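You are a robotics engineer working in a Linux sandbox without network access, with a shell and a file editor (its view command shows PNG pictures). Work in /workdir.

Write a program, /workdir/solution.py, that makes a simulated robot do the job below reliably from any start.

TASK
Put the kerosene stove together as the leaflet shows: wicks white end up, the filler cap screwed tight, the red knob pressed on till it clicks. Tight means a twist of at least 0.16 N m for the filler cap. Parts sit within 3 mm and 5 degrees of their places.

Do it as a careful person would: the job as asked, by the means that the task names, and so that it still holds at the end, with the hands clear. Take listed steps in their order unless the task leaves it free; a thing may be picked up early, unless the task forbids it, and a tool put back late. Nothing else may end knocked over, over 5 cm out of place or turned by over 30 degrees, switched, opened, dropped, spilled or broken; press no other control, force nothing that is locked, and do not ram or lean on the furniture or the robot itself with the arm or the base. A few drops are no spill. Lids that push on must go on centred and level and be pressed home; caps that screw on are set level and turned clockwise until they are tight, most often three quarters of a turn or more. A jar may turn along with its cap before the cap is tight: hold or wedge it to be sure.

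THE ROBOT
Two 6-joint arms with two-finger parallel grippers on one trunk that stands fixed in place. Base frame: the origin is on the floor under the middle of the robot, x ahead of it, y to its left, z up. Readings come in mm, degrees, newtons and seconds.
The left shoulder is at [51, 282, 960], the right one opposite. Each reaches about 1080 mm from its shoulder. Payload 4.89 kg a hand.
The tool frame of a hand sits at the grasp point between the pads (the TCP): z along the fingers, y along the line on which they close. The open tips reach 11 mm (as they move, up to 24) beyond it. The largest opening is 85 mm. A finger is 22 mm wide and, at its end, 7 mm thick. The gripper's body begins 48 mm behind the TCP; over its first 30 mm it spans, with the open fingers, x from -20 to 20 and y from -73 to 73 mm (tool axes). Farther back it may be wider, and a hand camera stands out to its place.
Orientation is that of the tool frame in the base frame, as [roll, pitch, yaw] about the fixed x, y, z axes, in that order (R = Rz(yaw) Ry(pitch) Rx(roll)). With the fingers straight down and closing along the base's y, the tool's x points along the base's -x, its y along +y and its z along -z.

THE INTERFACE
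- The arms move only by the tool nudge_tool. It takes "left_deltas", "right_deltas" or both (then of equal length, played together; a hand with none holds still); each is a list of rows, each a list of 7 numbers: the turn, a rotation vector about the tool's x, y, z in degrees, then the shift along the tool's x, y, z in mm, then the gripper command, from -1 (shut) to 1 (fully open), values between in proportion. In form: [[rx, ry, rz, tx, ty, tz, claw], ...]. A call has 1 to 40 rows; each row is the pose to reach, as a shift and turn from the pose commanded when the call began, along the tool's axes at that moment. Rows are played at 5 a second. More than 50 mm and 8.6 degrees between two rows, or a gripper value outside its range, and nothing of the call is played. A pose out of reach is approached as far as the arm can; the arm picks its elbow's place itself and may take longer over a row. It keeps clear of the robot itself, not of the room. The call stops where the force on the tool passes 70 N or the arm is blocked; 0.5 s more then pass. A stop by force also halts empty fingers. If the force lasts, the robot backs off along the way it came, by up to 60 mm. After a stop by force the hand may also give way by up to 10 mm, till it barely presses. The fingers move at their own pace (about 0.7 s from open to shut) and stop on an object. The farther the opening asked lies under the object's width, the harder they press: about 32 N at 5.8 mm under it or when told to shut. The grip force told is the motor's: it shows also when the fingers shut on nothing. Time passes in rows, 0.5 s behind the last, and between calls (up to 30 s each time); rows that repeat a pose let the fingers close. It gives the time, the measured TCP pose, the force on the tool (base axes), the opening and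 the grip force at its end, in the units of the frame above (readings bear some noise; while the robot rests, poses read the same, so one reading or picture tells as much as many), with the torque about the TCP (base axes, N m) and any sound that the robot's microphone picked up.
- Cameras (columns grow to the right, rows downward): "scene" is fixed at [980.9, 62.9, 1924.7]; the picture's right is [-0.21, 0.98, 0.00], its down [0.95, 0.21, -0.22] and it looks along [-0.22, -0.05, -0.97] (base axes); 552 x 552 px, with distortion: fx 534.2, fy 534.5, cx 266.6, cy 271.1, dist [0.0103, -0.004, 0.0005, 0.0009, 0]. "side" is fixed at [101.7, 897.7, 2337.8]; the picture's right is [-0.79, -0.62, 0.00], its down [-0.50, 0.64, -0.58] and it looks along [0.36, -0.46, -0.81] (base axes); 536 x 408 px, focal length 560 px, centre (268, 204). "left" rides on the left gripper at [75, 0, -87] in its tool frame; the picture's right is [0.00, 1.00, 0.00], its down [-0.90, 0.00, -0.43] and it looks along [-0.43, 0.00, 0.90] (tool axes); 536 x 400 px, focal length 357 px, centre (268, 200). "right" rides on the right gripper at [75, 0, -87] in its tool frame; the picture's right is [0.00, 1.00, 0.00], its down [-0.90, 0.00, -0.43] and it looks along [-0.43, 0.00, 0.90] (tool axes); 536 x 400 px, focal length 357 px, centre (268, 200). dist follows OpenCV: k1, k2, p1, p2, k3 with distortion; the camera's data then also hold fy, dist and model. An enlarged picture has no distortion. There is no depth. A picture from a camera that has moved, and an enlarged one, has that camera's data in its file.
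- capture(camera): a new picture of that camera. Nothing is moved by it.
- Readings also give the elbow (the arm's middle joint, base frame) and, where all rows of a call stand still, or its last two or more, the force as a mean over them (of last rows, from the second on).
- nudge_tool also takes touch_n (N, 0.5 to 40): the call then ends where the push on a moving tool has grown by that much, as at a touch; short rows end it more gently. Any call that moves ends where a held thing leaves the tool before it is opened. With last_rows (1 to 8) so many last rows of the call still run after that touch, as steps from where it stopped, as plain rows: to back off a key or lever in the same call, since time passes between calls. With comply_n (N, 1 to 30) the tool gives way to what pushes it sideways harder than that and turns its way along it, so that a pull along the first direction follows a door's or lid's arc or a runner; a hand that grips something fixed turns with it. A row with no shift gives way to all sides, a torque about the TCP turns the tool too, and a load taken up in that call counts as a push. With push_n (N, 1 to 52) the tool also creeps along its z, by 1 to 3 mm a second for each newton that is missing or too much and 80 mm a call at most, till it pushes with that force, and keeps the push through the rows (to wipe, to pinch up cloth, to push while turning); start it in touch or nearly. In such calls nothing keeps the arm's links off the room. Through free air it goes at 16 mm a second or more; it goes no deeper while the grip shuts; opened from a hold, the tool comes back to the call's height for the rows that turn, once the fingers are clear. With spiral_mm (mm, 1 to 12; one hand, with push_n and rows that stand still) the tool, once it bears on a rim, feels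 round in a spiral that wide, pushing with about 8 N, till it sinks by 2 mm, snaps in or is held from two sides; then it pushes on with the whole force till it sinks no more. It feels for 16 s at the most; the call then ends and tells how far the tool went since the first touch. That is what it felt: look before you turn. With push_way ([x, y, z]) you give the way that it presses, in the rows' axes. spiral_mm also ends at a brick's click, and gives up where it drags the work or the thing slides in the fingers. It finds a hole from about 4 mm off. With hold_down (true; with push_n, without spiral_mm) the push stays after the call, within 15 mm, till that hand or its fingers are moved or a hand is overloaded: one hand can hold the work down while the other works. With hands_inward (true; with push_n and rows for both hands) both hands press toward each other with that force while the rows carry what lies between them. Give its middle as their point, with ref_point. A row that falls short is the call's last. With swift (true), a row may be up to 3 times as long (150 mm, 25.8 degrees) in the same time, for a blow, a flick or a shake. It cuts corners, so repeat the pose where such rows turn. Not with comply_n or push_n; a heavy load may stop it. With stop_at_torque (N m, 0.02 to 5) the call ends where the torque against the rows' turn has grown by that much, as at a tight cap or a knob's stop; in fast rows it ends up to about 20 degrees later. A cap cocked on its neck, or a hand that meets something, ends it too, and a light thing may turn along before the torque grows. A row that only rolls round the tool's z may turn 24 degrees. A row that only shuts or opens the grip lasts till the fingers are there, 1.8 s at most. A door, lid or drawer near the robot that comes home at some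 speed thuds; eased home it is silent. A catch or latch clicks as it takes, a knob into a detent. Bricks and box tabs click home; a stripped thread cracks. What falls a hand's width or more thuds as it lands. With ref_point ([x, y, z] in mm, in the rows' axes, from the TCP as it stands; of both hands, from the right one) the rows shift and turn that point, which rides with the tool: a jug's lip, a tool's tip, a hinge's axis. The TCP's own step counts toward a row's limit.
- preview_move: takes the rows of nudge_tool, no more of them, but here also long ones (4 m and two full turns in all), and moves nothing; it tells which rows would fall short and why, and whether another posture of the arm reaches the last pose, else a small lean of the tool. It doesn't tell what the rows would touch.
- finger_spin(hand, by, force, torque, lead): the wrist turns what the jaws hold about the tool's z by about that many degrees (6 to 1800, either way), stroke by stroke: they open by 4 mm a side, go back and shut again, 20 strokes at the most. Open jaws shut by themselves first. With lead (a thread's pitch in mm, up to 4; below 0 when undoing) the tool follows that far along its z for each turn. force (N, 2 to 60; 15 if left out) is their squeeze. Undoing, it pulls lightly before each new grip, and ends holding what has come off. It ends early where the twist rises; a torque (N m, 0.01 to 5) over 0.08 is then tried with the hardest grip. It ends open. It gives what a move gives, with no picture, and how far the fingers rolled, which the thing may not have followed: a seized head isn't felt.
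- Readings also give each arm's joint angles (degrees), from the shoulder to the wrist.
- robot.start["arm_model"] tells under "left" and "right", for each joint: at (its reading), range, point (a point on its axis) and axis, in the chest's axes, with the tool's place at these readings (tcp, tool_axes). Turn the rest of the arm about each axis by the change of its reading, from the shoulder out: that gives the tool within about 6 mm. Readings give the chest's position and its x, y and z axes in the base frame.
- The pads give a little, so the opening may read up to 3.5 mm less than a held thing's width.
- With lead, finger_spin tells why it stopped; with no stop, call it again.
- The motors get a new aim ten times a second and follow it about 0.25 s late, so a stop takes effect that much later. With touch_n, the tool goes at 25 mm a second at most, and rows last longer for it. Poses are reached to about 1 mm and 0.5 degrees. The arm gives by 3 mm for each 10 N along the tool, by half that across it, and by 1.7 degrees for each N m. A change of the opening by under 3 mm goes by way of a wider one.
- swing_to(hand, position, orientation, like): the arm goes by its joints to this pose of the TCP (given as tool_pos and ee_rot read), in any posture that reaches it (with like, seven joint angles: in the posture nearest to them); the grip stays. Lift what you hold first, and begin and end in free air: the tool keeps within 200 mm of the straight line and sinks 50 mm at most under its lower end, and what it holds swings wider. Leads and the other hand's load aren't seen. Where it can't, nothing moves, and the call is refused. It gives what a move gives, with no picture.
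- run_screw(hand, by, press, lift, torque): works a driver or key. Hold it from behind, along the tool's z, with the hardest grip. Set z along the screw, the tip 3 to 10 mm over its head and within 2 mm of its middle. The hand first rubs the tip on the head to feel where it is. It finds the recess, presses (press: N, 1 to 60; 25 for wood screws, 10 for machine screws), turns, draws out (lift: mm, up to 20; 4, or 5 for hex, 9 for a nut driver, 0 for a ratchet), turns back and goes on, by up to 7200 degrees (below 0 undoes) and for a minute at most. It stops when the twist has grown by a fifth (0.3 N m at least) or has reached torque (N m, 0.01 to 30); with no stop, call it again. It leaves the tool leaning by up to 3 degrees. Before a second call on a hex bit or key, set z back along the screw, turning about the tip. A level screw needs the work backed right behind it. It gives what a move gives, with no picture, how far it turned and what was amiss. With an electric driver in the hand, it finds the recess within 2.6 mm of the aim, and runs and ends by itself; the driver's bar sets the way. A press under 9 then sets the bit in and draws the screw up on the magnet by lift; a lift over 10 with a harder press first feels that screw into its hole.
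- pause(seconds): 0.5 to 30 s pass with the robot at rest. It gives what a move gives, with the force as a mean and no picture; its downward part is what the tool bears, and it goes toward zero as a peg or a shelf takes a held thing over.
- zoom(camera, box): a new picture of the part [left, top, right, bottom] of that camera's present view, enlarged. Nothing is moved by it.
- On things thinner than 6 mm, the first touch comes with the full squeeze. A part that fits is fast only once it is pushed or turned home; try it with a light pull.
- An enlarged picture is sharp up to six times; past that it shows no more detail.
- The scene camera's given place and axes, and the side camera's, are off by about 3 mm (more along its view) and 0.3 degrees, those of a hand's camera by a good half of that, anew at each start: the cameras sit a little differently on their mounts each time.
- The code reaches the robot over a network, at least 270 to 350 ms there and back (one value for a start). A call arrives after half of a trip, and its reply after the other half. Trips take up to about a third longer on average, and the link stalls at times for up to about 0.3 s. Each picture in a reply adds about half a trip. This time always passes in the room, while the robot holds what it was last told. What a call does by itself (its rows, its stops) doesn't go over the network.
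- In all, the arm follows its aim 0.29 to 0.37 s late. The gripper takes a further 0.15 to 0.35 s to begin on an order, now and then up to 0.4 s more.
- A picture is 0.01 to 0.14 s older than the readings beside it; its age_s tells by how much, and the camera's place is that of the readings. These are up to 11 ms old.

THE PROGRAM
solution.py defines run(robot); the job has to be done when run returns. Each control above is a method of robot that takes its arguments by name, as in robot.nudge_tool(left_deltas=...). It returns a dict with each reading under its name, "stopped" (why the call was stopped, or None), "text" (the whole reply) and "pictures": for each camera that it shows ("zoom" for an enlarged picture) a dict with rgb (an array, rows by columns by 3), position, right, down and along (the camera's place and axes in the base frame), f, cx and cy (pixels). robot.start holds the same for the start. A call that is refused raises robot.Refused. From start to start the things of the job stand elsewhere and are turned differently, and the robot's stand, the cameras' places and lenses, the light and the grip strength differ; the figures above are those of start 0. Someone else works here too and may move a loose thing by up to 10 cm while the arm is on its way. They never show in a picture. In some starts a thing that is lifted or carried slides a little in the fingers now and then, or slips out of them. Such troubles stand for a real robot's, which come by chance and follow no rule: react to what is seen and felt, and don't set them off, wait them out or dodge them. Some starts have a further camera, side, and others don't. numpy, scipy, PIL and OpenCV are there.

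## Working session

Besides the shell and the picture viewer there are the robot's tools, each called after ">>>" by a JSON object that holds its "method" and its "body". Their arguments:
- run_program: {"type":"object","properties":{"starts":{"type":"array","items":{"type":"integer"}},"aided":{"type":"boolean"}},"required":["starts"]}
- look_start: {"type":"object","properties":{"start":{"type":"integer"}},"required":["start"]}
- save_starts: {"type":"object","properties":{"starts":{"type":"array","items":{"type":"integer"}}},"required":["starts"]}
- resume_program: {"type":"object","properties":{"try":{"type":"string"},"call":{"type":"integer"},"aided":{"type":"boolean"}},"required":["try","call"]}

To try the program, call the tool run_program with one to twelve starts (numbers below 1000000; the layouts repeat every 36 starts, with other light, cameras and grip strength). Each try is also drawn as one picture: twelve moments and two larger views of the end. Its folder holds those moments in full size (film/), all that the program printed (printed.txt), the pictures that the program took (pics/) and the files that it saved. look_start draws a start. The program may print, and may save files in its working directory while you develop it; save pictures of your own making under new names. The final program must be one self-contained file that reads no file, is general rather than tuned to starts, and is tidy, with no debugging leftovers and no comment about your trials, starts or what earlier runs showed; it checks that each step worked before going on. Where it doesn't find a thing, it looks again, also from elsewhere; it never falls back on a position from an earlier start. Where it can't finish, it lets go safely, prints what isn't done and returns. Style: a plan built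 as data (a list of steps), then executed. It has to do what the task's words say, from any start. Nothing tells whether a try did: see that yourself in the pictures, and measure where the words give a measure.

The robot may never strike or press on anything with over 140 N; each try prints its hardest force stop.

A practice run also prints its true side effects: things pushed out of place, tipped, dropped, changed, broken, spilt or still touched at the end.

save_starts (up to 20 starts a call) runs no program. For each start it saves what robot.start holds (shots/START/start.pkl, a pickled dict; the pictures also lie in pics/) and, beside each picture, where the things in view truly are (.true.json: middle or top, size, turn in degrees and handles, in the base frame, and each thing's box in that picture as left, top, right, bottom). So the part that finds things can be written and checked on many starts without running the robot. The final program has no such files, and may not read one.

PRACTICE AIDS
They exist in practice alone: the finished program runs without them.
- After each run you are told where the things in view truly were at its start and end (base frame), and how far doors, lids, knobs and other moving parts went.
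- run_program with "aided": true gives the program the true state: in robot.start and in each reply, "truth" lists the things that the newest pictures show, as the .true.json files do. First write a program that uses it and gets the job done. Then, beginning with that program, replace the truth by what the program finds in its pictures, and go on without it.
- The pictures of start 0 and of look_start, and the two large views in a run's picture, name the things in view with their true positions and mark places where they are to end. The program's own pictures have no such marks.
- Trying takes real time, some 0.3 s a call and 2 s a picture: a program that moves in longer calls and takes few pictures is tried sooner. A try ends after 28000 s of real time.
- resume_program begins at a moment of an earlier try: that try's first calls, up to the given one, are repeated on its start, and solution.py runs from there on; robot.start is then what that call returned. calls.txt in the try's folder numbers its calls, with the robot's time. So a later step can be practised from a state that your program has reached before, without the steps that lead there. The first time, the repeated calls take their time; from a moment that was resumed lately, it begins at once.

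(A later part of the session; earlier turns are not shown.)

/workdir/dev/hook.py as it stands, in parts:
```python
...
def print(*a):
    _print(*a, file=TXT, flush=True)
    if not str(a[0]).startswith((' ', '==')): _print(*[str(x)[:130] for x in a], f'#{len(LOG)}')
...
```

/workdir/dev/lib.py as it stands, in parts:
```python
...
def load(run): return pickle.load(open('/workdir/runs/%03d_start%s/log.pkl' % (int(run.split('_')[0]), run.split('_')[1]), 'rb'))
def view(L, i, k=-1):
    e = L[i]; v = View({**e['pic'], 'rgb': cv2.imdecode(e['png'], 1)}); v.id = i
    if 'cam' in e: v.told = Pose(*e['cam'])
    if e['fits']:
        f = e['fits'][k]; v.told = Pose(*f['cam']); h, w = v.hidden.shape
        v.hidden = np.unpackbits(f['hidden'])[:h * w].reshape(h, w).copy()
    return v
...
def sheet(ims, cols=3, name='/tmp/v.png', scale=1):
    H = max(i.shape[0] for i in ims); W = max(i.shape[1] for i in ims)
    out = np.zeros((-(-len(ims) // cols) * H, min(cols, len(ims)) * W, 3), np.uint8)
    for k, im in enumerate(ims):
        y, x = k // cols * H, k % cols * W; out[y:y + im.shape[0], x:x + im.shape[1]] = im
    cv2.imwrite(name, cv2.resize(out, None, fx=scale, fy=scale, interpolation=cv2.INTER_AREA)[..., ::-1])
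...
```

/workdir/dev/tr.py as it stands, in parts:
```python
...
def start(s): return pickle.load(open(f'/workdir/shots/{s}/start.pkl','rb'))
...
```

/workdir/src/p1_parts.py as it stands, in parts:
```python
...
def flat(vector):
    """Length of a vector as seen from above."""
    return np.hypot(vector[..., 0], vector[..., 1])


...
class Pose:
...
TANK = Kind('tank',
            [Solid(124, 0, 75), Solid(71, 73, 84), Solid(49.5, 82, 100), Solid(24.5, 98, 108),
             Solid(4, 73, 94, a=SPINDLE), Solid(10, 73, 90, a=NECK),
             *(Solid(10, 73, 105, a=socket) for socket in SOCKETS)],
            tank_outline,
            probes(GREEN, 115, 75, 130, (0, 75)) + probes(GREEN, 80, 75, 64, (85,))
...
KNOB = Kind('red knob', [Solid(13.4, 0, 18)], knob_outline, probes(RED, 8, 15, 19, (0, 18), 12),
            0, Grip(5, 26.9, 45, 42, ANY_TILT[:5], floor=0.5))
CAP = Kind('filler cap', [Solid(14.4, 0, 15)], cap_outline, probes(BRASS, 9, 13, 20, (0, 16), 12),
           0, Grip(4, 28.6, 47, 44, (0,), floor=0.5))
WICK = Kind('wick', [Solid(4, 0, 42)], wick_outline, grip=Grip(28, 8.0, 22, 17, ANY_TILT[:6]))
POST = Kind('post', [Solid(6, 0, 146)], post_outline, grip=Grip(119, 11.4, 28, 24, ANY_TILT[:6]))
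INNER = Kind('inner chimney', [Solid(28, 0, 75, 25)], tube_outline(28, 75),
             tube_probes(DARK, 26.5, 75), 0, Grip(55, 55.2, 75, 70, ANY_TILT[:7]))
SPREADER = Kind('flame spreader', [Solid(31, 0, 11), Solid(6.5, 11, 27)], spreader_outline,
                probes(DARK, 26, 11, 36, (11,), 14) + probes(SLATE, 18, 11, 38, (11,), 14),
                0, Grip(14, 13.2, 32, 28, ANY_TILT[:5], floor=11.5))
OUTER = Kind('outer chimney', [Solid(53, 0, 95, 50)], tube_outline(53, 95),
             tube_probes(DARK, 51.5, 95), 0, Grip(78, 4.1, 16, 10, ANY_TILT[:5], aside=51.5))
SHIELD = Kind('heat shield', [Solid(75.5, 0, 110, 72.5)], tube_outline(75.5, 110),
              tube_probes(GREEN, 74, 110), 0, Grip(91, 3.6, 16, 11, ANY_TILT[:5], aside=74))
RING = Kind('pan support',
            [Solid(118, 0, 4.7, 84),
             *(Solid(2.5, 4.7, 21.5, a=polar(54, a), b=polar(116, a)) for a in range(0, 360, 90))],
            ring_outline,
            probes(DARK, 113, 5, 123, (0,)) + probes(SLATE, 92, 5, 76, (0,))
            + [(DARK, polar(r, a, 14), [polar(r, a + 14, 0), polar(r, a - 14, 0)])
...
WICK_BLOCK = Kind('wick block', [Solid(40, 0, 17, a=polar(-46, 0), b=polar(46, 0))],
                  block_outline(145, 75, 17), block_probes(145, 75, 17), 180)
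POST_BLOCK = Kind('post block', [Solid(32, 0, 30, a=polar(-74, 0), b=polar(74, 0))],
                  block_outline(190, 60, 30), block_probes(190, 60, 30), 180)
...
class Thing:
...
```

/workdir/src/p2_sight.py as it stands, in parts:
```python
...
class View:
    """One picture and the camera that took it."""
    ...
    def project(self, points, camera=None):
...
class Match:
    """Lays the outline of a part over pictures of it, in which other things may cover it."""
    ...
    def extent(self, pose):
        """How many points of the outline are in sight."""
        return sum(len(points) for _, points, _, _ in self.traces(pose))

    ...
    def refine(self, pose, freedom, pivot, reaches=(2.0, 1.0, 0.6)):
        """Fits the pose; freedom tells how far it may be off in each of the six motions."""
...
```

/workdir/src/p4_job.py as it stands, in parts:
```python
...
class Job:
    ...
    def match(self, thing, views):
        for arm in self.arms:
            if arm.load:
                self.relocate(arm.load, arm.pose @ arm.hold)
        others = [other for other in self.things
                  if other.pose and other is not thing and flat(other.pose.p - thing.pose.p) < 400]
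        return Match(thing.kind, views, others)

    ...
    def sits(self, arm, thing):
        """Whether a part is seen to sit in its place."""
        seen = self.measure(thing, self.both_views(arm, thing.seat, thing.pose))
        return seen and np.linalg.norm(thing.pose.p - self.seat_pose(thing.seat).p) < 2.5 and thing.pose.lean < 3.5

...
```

>>> {"method": "run_program", "body": {"starts": [2,11,14,15], "aided": true}}

```text
start 2: the program ran to its end; ended at 622 s after 283 calls; force stops 0; side effects: ks knob on the floor; ks post0 on the floor; ks post3 on the floor; picture: runs/020_start2/film.png
truly, at the start (base frame, mm): stove tank middle [871.0, -9.0, 794.0], turned -88.0 degrees; wick middle [742.0, -190.0, 766.0], turned -93.0 degrees; wick middle [740.0, -226.0, 766.0], turned -93.0 degrees; wick middle [739.0, -262.0, 766.0], turned -93.0 degrees; wick middle [737.0, -298.0, 766.0], turned -93.0 degrees; wick middle [780.0, -192.0, 766.0], turned -93.0 degrees; wick middle [778.0, -228.0, 766.0], turned -93.0 degrees; wick middle [776.0, -264.0, 766.0], turned -93.0 degrees; wick middle [775.0, -300.0, 766.0], turned -93.0 degrees; inner chimney middle [869.0, -467.0, 777.0], turned 122.0 degrees; outer chimney middle [1066.0, -461.0, 787.0], turned -163.0 degrees; heat shield middle [978.0, -251.0, 795.0], turned -85.0 degrees; flame spreader middle [850.0, -265.0, 753.0], turned -89.0 degrees; stove post middle [723.0, 396.0, 818.0], turned -90.0 degrees; stove post middle [723.0, 350.0, 818.0], turned -90.0 degrees; stove post middle [722.0, 304.0, 818.0], turned -90.0 degrees
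truly, at the end (base frame, mm): stove tank middle [830.0, -8.0, 794.0], turned -88.0 degrees; wick middle [754.0, -154.0, 744.0], turned 107.0 degrees; wick middle [790.0, -108.0, 836.0], turned -128.0 degrees; wick middle [747.0, -249.0, 778.0], turned -107.0 degrees; wick middle [847.0, -67.0, 846.0], turned -92.0 degrees; wick middle [776.0, -194.0, 771.0], turned -77.0 degrees; wick middle [794.0, -96.0, 819.0], turned 20.0 degrees; wick middle [791.0, -222.0, 761.0], turned -85.0 degrees; wick middle [778.0, -279.0, 778.0], turned -93.0 degrees; inner chimney middle [868.0, -404.0, 777.0], turned 110.0 degrees; outer chimney middle [1044.0, -471.0, 787.0], turned -162.0 degrees; heat shield middle [978.0, -251.0, 795.0], turned -85.0 degrees; flame spreader middle [849.0, -218.0, 753.0], turned -88.0 degrees; stove post middle [390.0, 187.0, 6.0], turned 121.0 degrees; stove post middle [828.0, 283.0, 746.0], turned -156.0 degrees; stove post middle [845.0, 41.0, 898.0], turned -91.0 degrees
END 483s real #92

start 11: the program ran to its end; ended at 643 s after 276 calls; force stops 0; side effects: ks outer on the floor; ks post3 on the floor; picture: runs/020_start11/film.png
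truly, at the start (base frame, mm): stove tank middle [900.0, 50.0, 794.0], turned -90.0 degrees; wick middle [735.0, -175.0, 766.0], turned -81.0 degrees; wick middle [741.0, -211.0, 766.0], turned -81.0 degrees; wick middle [747.0, -246.0, 766.0], turned -81.0 degrees; wick middle [752.0, -282.0, 766.0], turned -81.0 degrees; wick middle [773.0, -169.0, 766.0], turned -81.0 degrees; wick middle [779.0, -205.0, 766.0], turned -81.0 degrees; wick middle [784.0, -240.0, 766.0], turned -81.0 degrees; wick middle [790.0, -276.0, 766.0], turned -81.0 degrees; inner chimney middle [876.0, -309.0, 777.0], turned -70.0 degrees; outer chimney middle [1019.0, -370.0, 787.0], turned 10.0 degrees; heat shield middle [1046.0, -194.0, 795.0], turned -86.0 degrees; flame spreader middle [721.0, -93.0, 753.0], turned -102.0 degrees; stove post middle [724.0, 407.0, 818.0], turned -95.0 degrees; stove post middle [720.0, 362.0, 818.0], turned -95.0 degrees; stove post middle [716.0, 316.0, 818.0], turned -95.0 degrees
truly, at the end (base frame, mm): stove tank middle [901.0, 50.0, 794.0], turned -80.0 degrees; wick middle [753.0, -132.0, 744.0], turned -37.0 degrees; wick middle [747.0, -50.0, 744.0], turned -105.0 degrees; wick middle [752.0, -240.0, 778.0], turned -101.0 degrees; wick middle [818.0, -142.0, 744.0], turned 6.0 degrees; wick middle [874.0, -95.0, 744.0], turned 95.0 degrees; wick middle [830.0, -64.0, 744.0], turned 34.0 degrees; wick middle [792.0, -216.0, 778.0], turned -100.0 degrees; wick middle [780.0, -248.0, 761.0], turned -54.0 degrees; inner chimney middle [956.0, -145.0, 767.0], turned -21.0 degrees; outer chimney middle [-652.0, -433.0, 53.0], turned 171.0 degrees; heat shield middle [1047.0, -194.0, 795.0], turned -86.0 degrees; flame spreader middle [747.0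, -17.0, 754.0], turned -109.0 degrees; stove post middle [723.0, 203.0, 746.0], turned -28.0 degrees; stove post middle [815.0, 301.0, 746.0], turned -119.0 degrees; stove post middle [820.0, 204.0, 786.0], turned -122.0 degrees
trouble the flame spreader is not where it was expected #85
END 474s real #90

start 14: the program ran to its end; ended at 612 s after 266 calls; force stops 0; side effects: ks wick0 on the floor; picture: runs/020_start14/film.png
truly, at the start (base frame, mm): stove tank middle [930.0, 47.0, 794.0], turned -92.0 degrees; wick middle [710.0, -128.0, 766.0], turned -83.0 degrees; wick middle [714.0, -164.0, 766.0], turned -83.0 degrees; wick middle [719.0, -200.0, 766.0], turned -83.0 degrees; wick middle [723.0, -235.0, 766.0], turned -83.0 degrees; wick middle [747.0, -123.0, 766.0], turned -83.0 degrees; wick middle [752.0, -159.0, 766.0], turned -83.0 degrees; wick middle [756.0, -195.0, 766.0], turned -83.0 degrees; wick middle [761.0, -231.0, 766.0], turned -83.0 degrees; inner chimney middle [805.0, -451.0, 777.0], turned -112.0 degrees; outer chimney middle [965.0, -434.0, 787.0], turned 9.0 degrees; heat shield middle [1029.0, -232.0, 795.0], turned -2.0 degrees; flame spreader middle [867.0, -250.0, 753.0], turned -32.0 degrees; stove post middle [746.0, 448.0, 818.0], turned -92.0 degrees; stove post middle [744.0, 402.0, 818.0], turned -92.0 degrees; stove post middle [742.0, 356.0, 818.0], turned -92.0 degrees
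truly, at the end (base frame, mm): stove tank middle [970.0, -31.0, 794.0], turned -71.0 degrees; wick middle [652.0, -93.0, 4.0], turned -69.0 degrees; wick middle [725.0, -178.0, 761.0], turned -177.0 degrees; wick middle [675.0, -183.0, 744.0], turned 17.0 degrees; wick middle [803.0, -181.0, 744.0], turned -80.0 degrees; wick middle [905.0, -104.0, 819.0], turned -100.0 degrees; wick middle [837.0, -81.0, 744.0], turned -105.0 degrees; wick middle [796.0, -155.0, 761.0], turned -62.0 degrees; wick middle [744.0, -268.0, 744.0], turned 144.0 degrees; inner chimney middle [884.0, -279.0, 786.0], turned -107.0 degrees; outer chimney middle [964.0, -395.0, 787.0], turned 9.0 degrees; heat shield middle [1029.0, -232.0, 795.0], turned -2.0 degrees; flame spreader middle [870.0, -251.0, 753.0], turned -35.0 degrees; stove post middle [746.0, 448.0, 818.0], turned -92.0 degrees; stove post middle [878.0, 106.0, 746.0], turned -11.0 degrees; stove post middle [912.0, 174.0, 746.0], turned -139.0 degrees
calibrate the hand cameras: the tank is not where it was expected #12
trouble there is no way to grip the post #57
trouble there is no way to grip the filler cap #73
trouble the flame spreader is not where it was expected #78
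END 471s real #83

start 15: the program ran to its end; ended at 629 s after 280 calls; force stops 0; side effects: ks post3 on the floor; picture: runs/020_start15/film.png
truly, at the start (base frame, mm): stove tank middle [864.0, 49.0, 794.0], turned -178.0 degrees; wick middle [659.0, -128.0, 766.0], turned -95.0 degrees; wick middle [655.0, -164.0, 766.0], turned -95.0 degrees; wick middle [652.0, -200.0, 766.0], turned -95.0 degrees; wick middle [649.0, -236.0, 766.0], turned -95.0 degrees; wick middle [696.0, -132.0, 766.0], turned -95.0 degrees; wick middle [693.0, -168.0, 766.0], turned -95.0 degrees; wick middle [690.0, -204.0, 766.0], turned -95.0 degrees; wick middle [686.0, -239.0, 766.0], turned -95.0 degrees; inner chimney middle [792.0, -171.0, 777.0], turned -72.0 degrees; outer chimney middle [1128.0, -305.0, 787.0], turned 146.0 degrees; heat shield middle [960.0, -179.0, 795.0], turned -91.0 degrees; flame spreader middle [782.0, -332.0, 753.0], turned -71.0 degrees; stove post middle [688.0, 504.0, 818.0], turned -93.0 degrees; stove post middle [685.0, 458.0, 818.0], turned -93.0 degrees; stove post middle [683.0, 412.0, 818.0], turned -93.0 degrees
truly, at the end (base frame, mm): stove tank middle [802.0, 26.0, 794.0], turned -129.0 degrees; wick middle [692.0, -107.0, 744.0], turned -102.0 degrees; wick middle [656.0, -164.0, 766.0], turned -99.0 degrees; wick middle [658.0, -194.0, 778.0], turned -111.0 degrees; wick middle [778.0, -66.0, 836.0], turned -133.0 degrees; wick middle [686.0, -148.0, 761.0], turned -34.0 degrees; wick middle [820.0, 19.0, 869.0], turned -115.0 degrees; wick middle [736.0, -176.0, 744.0], turned -141.0 degrees; wick middle [721.0, -35.0, 819.0], turned 176.0 degrees; inner chimney middle [793.0, -172.0, 777.0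], turned -72.0 degrees; outer chimney middle [844.0, -273.0, 793.0], turned 128.0 degrees; heat shield middle [968.0, -173.0, 795.0], turned -91.0 degrees; flame spreader middle [791.0, -168.0, 826.0], turned -79.0 degrees; stove post middle [758.0, 253.0, 746.0], turned 18.0 degrees; stove post middle [869.0, 253.0, 746.0], turned 42.0 degrees; stove post middle [703.0, 230.0, 765.0], turned 178.0 degrees
trouble the wick slipped out of the fingers #19
letting go: the right hand was stopped on its way: stopped in row 1 (right hand): the held thing left the tool; the commanded pose #19
END 496s real #89
```

```bash
cd /workdir && for s in 2 11 14 15; do echo "-- $s"; grep DROP runs/020_start$s/log.txt | sed -E 's/ +/ /g' | grep -v -E "wick" | cut -c6-80; done; python - <<'E'
import pickle,cv2,numpy as np
ims=[]
for s in (2,11,14,15):
    L=pickle.load(open(f'/workdir/runs/020_start{s}/log.pkl','rb'))
    Z=[e for e in L if e.get('kind')]
    w=[e for e in Z if e['kind']=='wick'][-1]; p=[e for e in Z if e['kind']=='post'][-1]
    ims.append([cv2.resize(cv2.imdecode(e['png'],1)[...,::-1],(400,400),interpolation=cv2.INTER_AREA) for e in (w,p,Z[-1])])
    if s==2: print(w['truth'][:3], w['pic'].keys(), cv2.imdecode(w['png'],1).shape)
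cv2.imwrite('/tmp/v.png',np.hstack([np.vstack(c) for c in ims]))
E
```

```text
-- 2
 post 55 low [734.4 151.2 740. ] h 42 d 108/343
 post 59 high [851.5 33.6 740. ] h 135 d 300/423
 post 63 low [757.4 295. 740. ] h 40 d 65/335
 post 67 high [737.8 249.7 740. ] h 135 d 147/336
 red knob 71 low [ 718.5 -206.9 740. ] h 60 d 180/376
 filler cap 76 high [800.9 125.4 740. ] h 135 d 41/83
 inner chimney 81 low [ 857.4 -326.1 740. ] h 59 d 142/461
 flame spreader 86 high [ 846.6 -226.1 740. ] h 133 d 39/257
 outer chimney 90 low [1057.6 -444.6 740. ] h 60 d 18/510
-- 11
 post 55 low [713.6 265.3 740. ] h 40 d 5/330
 post 59 high [793.2 222.5 740. ] h 135 d 121/422
 post 63 low [748.7 334.2 740. ] h 39 d 39/331
 post 67 high [771.6 258.4 740. ] h 135 d 156/313
 red knob 72 low [ 726.9 -336.5 740. ] h 60 d 57/434
 filler cap 77 high [873.4 140.8 740. ] h 135 d 186/200
 inner chimney 82 low [ 888.1 -146.9 740. ] h 61 d 162/360
 outer chimney 88 low [ 963.2 -169.5 740. ] h 116 d 208/435
-- 14
 post 56 low [803.2 163. 740. ] h 40 d 159/471
 post 60 low [870.8 216. 740. ] h 40 d 190/401
 post 64 high [824.5 168. 740. ] h 133 d 247/411
 red knob 69 low [ 734.2 -336.6 740. ] h 61 d 22/329
 inner chimney 76 low [ 886.8 -242.5 740. ] h 59 d 224/451
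 outer chimney 81 low [ 965.2 -415.7 740. ] h 61 d 18/403
-- 15
 post 48 low [682.8 330.5 740. ] h 40 d 35/351
 post 52 high [730.5 234.6 740. ] h 136 d 184/505
 post 56 low [795.4 246. 740. ] h 43 d 238/474
 post 60 high [739. 319.5 740. ] h 133 d 191/390
 red knob 64 low [ 686.5 -208.1 740. ] h 60 d 162/462
 filler cap 69 high [824.2 130.8 740. ] h 136 d 168/217
 inner chimney 74 low [ 792.3 -170.7 740. ] h 60 d 0/197
 flame spreader 79 high [ 793.4 -136.1 740. ] h 133 d 196/358
 outer chimney 87 low [ 899.8 -236.4 740. ] h 116 d 152/432
[{'name': 'stove tank', 'centre': [830.0, -8.0, 794.0], 'size': [248.0, 248.0, 108.0], 'yaw': -88.0, 'tilt': 0, 'foot_top_z': [740.0, 848.0]}, {'name': 'wick', 'centre': [754.0, -154.0, 744.0], 'size': [8.0, 8.0, 42.0], 'yaw': 107.0, 'tilt': 90, 'foot_top_z': [738.0, 749.0]}, {'name': 'wick', 'centre': [790.0, -108.0, 836.0], 'size': [8.0, 8.0, 42.0], 'yaw': -127.0, 'tilt': 0, 'foot_top_z': [815.0, 857.0]}] dict_keys(['position', 'right', 'down', 'along', 'f', 'cx', 'cy', 'age_s']) (552, 552, 3)
```

View /tmp/v.png

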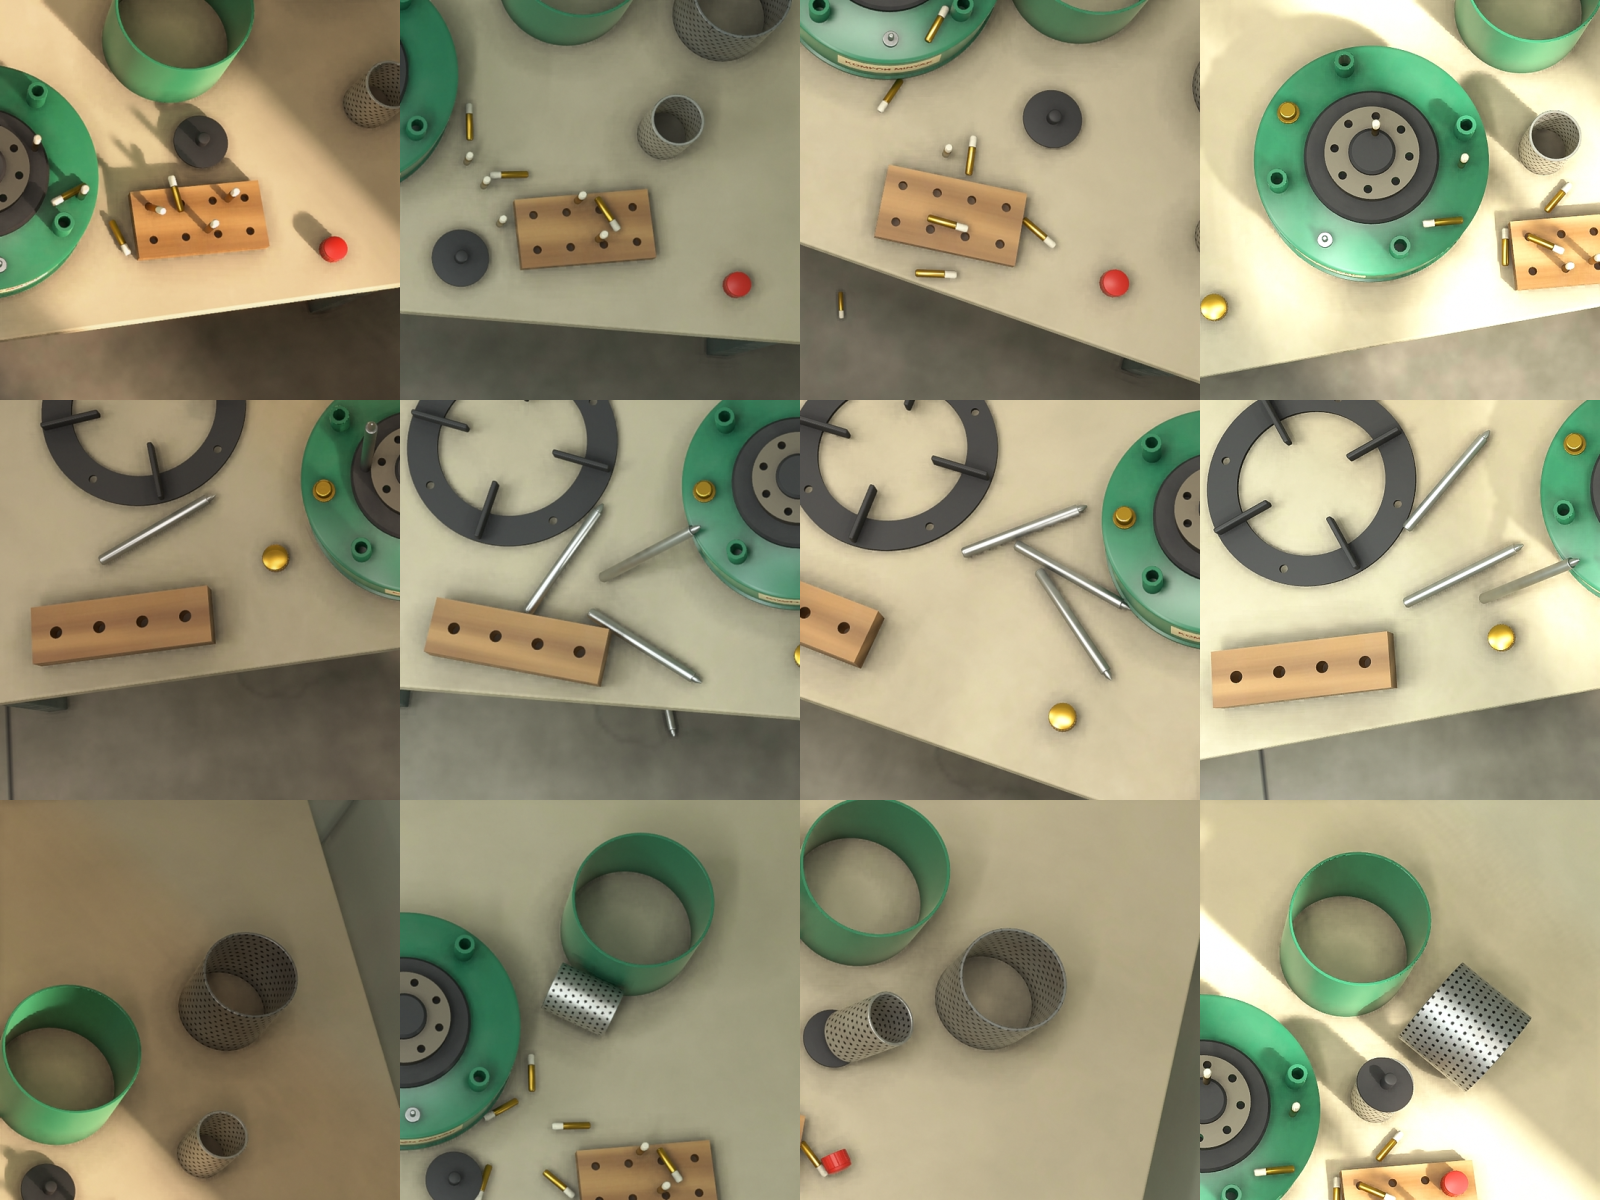

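```bash
cd /workdir
python - <<'E'
import re,glob,numpy as np,collections
W=collections.defaultdict(list); sp=collections.Counter(); tot=collections.Counter(); sits=collections.defaultdict(list)
for f in glob.glob('runs/019*/log.txt'):
    k=None
    for l in open(f):
        m=re.match(r'  GRASP (.*?) (left|right)',l)
        if m: k=m[1]; h=m[2][0]; tot[k]+=1; n=0; continue
        if l.startswith('==') or 'TOUCH' in l: 
            if 'TOUCH' in l and k: kk=k
            k=None
        m=re.match(r'\s+\d+([lr]) t\d+ n\d+ \[.*?\] F\[(.*?)\]',l)
        if m and k and m[1]==h: W[k].append(float(m[2].split()[2]))
        if 'spiral' in l: sp[kk]+=1
        m=re.match(r'  SITS (.*?) (True|False) \[(.*?)\] lean (.*)',l)
        if m: sits[m[1]].append([*map(float,m[3].split()),float(m[4])])
for k in W: 
    s=np.array(sits.get(k,[[0]*4])); print(f'{k:15s} w {-np.mean(W[k]):.2f} n {tot[k]} spiral {sp[k]} sits max xy {np.hypot(s[:,0],s[:,1]).max():.1f} z {s[:,2].min():.1f}..{s[:,2].max():.1f} lean {s[:,3].max():.1f}')
import pickle
st=pickle.load(open('shots/0/start.pkl','rb'))
print([j['range'] for j in st['arm_model']['left']['joints']] if isinstance(st['arm_model']['left'],dict) and 'joints' in st['arm_model']['left'] else st['arm_model']['left'].keys())
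E
cd dev; cat > a.py <<'E'
from lib import *
K={k.name:k for k in (TANK,KNOB,CAP,WICK,POST,INNER,SPREADER,OUTER,SHIELD,RING,WICK_BLOCK,POST_BLOCK)}
for r in ('19_7','19_5','19_14','19_4'):
    L=load(r); out=[]; seen=set()
    for i,e in enumerate(L):
        fs=[f for f in e['fits'] if f['kind']=='tank' and len(f['views'])==2 and f['views'][0]==i]
        key=e['step']
        if not fs or key in seen or key[-5:] in (' 2 in',' 4 in',' 6 in',' 8 in'): continue
        seen.add(key)
        P=Pose(fs[0]['p'],fs[0]['R']); oth=[Thing(K[n],Pose(p,R)) for n,p,R in e['things'] if n!='tank' and flat(p-P.p)<300]
        held=[f for f in e['fits'] if f['kind']!='tank']
        if held: oth.append(Thing(K[held[-1]['kind']],Pose(held[-1]['p'],held[-1]['R'])))
        q=[]
        for j in fs[0]['views']:
            m=Match(TANK,[view(L,j)],oth); q.append((m.refine(P,(1,1,0,0,0,0),P.p,(1.5,0.8)).p,m.extent(P)))
        d=q[0][0]-q[1][0]; out.append(f"{key.split()[-2][:4]} {d[0]:.1f},{d[1]:.1f}/{q[0][1]}")
    print(r,' | '.join(out))
E
python a.py
```

```text
red knob        w 0.08 n 13 spiral 0 sits max xy 1.0 z -0.5..0.4 lean 0.8
filler cap      w 0.45 n 12 spiral 0 sits max xy 1.2 z -0.9..0.2 lean 2.3
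tank            w 10.38 n 14 spiral 0 sits max xy 0.0 z 0.0..0.0 lean 0.0
wick            w 0.04 n 96 spiral 1 sits max xy 1.9 z -0.6..1.7 lean 2.0
inner chimney   w 0.57 n 13 spiral 0 sits max xy 0.9 z -0.3..0.5 lean 0.5
flame spreader  w 0.76 n 12 spiral 0 sits max xy 2.0 z -0.8..0.1 lean 1.6
outer chimney   w 1.13 n 15 spiral 0 sits max xy 1.5 z -0.9..0.6 lean 0.6
heat shield     w 2.18 n 11 spiral 0 sits max xy 1.3 z -0.1..0.7 lean 0.3
post            w 0.57 n 44 spiral 2 sits max xy 1.3 z -0.8..1.5 lean 0.5
pan support     w 4.12 n 11 spiral 0 sits max xy 1.1 z -0.9..-0.2 lean 0.1
dict_keys(['at', 'range', 'point', 'axis', 'slides', 'tcp', 'tool_axes'])
19_7 knob 0.1,-0.1/18 | cap -0.7,0.5/13 | 1 -0.4,-0.5/79 | 3 -0.8,-0.3/65 | 5 -0.4,0.3/64 | 7 -0.6,-0.2/72 | chim 0.3,0.2/107 | spre 0.1,-0.5/37 | chim 0.3,0.4/108 | shie 0.5,0.1/62 | 1 -0.3,-0.3/46 | 3 -0.7,-0.1/41 | supp -0.4,0.0/20
19_5 knob -0.5,0.4/19 | cap 0.6,0.5/23 | 1 -0.6,0.7/106 | 3 -0.4,0.7/60 | 5 0.7,0.1/63 | 7 -0.5,0.6/62 | chim -0.4,0.4/75 | spre -1.0,0.2/40 | chim -0.7,-0.0/67 | shie -0.3,0.0/133 | 1 -0.1,-0.2/39 | 3 0.1,0.1/40 | supp 0.1,0.1/6
19_14 knob -0.2,0.7/14 | cap 0.5,-0.4/24 | 1 0.1,0.4/122 | 3 0.0,0.1/118 | 7 0.2,-0.0/90 | chim -0.3,0.2/108 | spre 0.1,0.3/103 | chim -0.2,0.0/80 | shie -0.0,-0.2/17 | 1 -0.3,-0.3/43 | 3 -0.0,0.0/38 | supp -0.3,0.2/11
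19_4 knob -0.2,-0.0/15 | cap -0.6,-0.3/22 | 1 0.5,-0.2/79 | 3 0.2,0.2/90 | 5 -0.1,-0.1/85 | 7 -0.2,-0.1/69 | chim -0.3,-0.2/84 | spre -0.1,-0.1/80 | shie 0.1,0.1/138 | 1 -0.2,-0.3/55 | 3 -0.0,0.0/67 | supp -0.8,0.5/74
```

```bash
cd /workdir/dev && cat > a.py <<'E'
from lib import *
st=pickle.load(open('../shots/0/start.pkl','rb')); print(st['arm_model']['left']['range'])
ims=[]
for s in (0,2,4,7,10,13,15,16,19):
    st=pickle.load(open(f'../shots/{s}/start.pkl','rb')); v=View(st['pictures']['scene'])
    xs,ys=np.arange(1400,300,-4.),np.arange(900,-1000,-4.)
    g=np.stack(np.meshgrid(xs,ys,740.,indexing='ij'),-1)[:,:,0]; p=v.project(g).astype('f4')
    im=cv2.remap(v.rgb,p[...,0],p[...,1],cv2.INTER_LINEAR)
    for y in (600,-600,-700): im[::4,int((900-y)/4)]=255,0,0
    for x in (600,1150): im[int((1400-x)/4),::4]=255,0,0
    cv2.putText(im,f"{s} {'side' in st['pictures']}",(4,14),0,.5,(255,255,0),1); ims.append(im)
sheet(ims,3)
E
python a.py
```

```text
[[-170.0, 170.0], [-95.0, 112.0], [0.0, 0.0], [2.0, 164.0], [-66.0, 273.0], [-170.0, 170.0], [-175.0, 175.0]]
```

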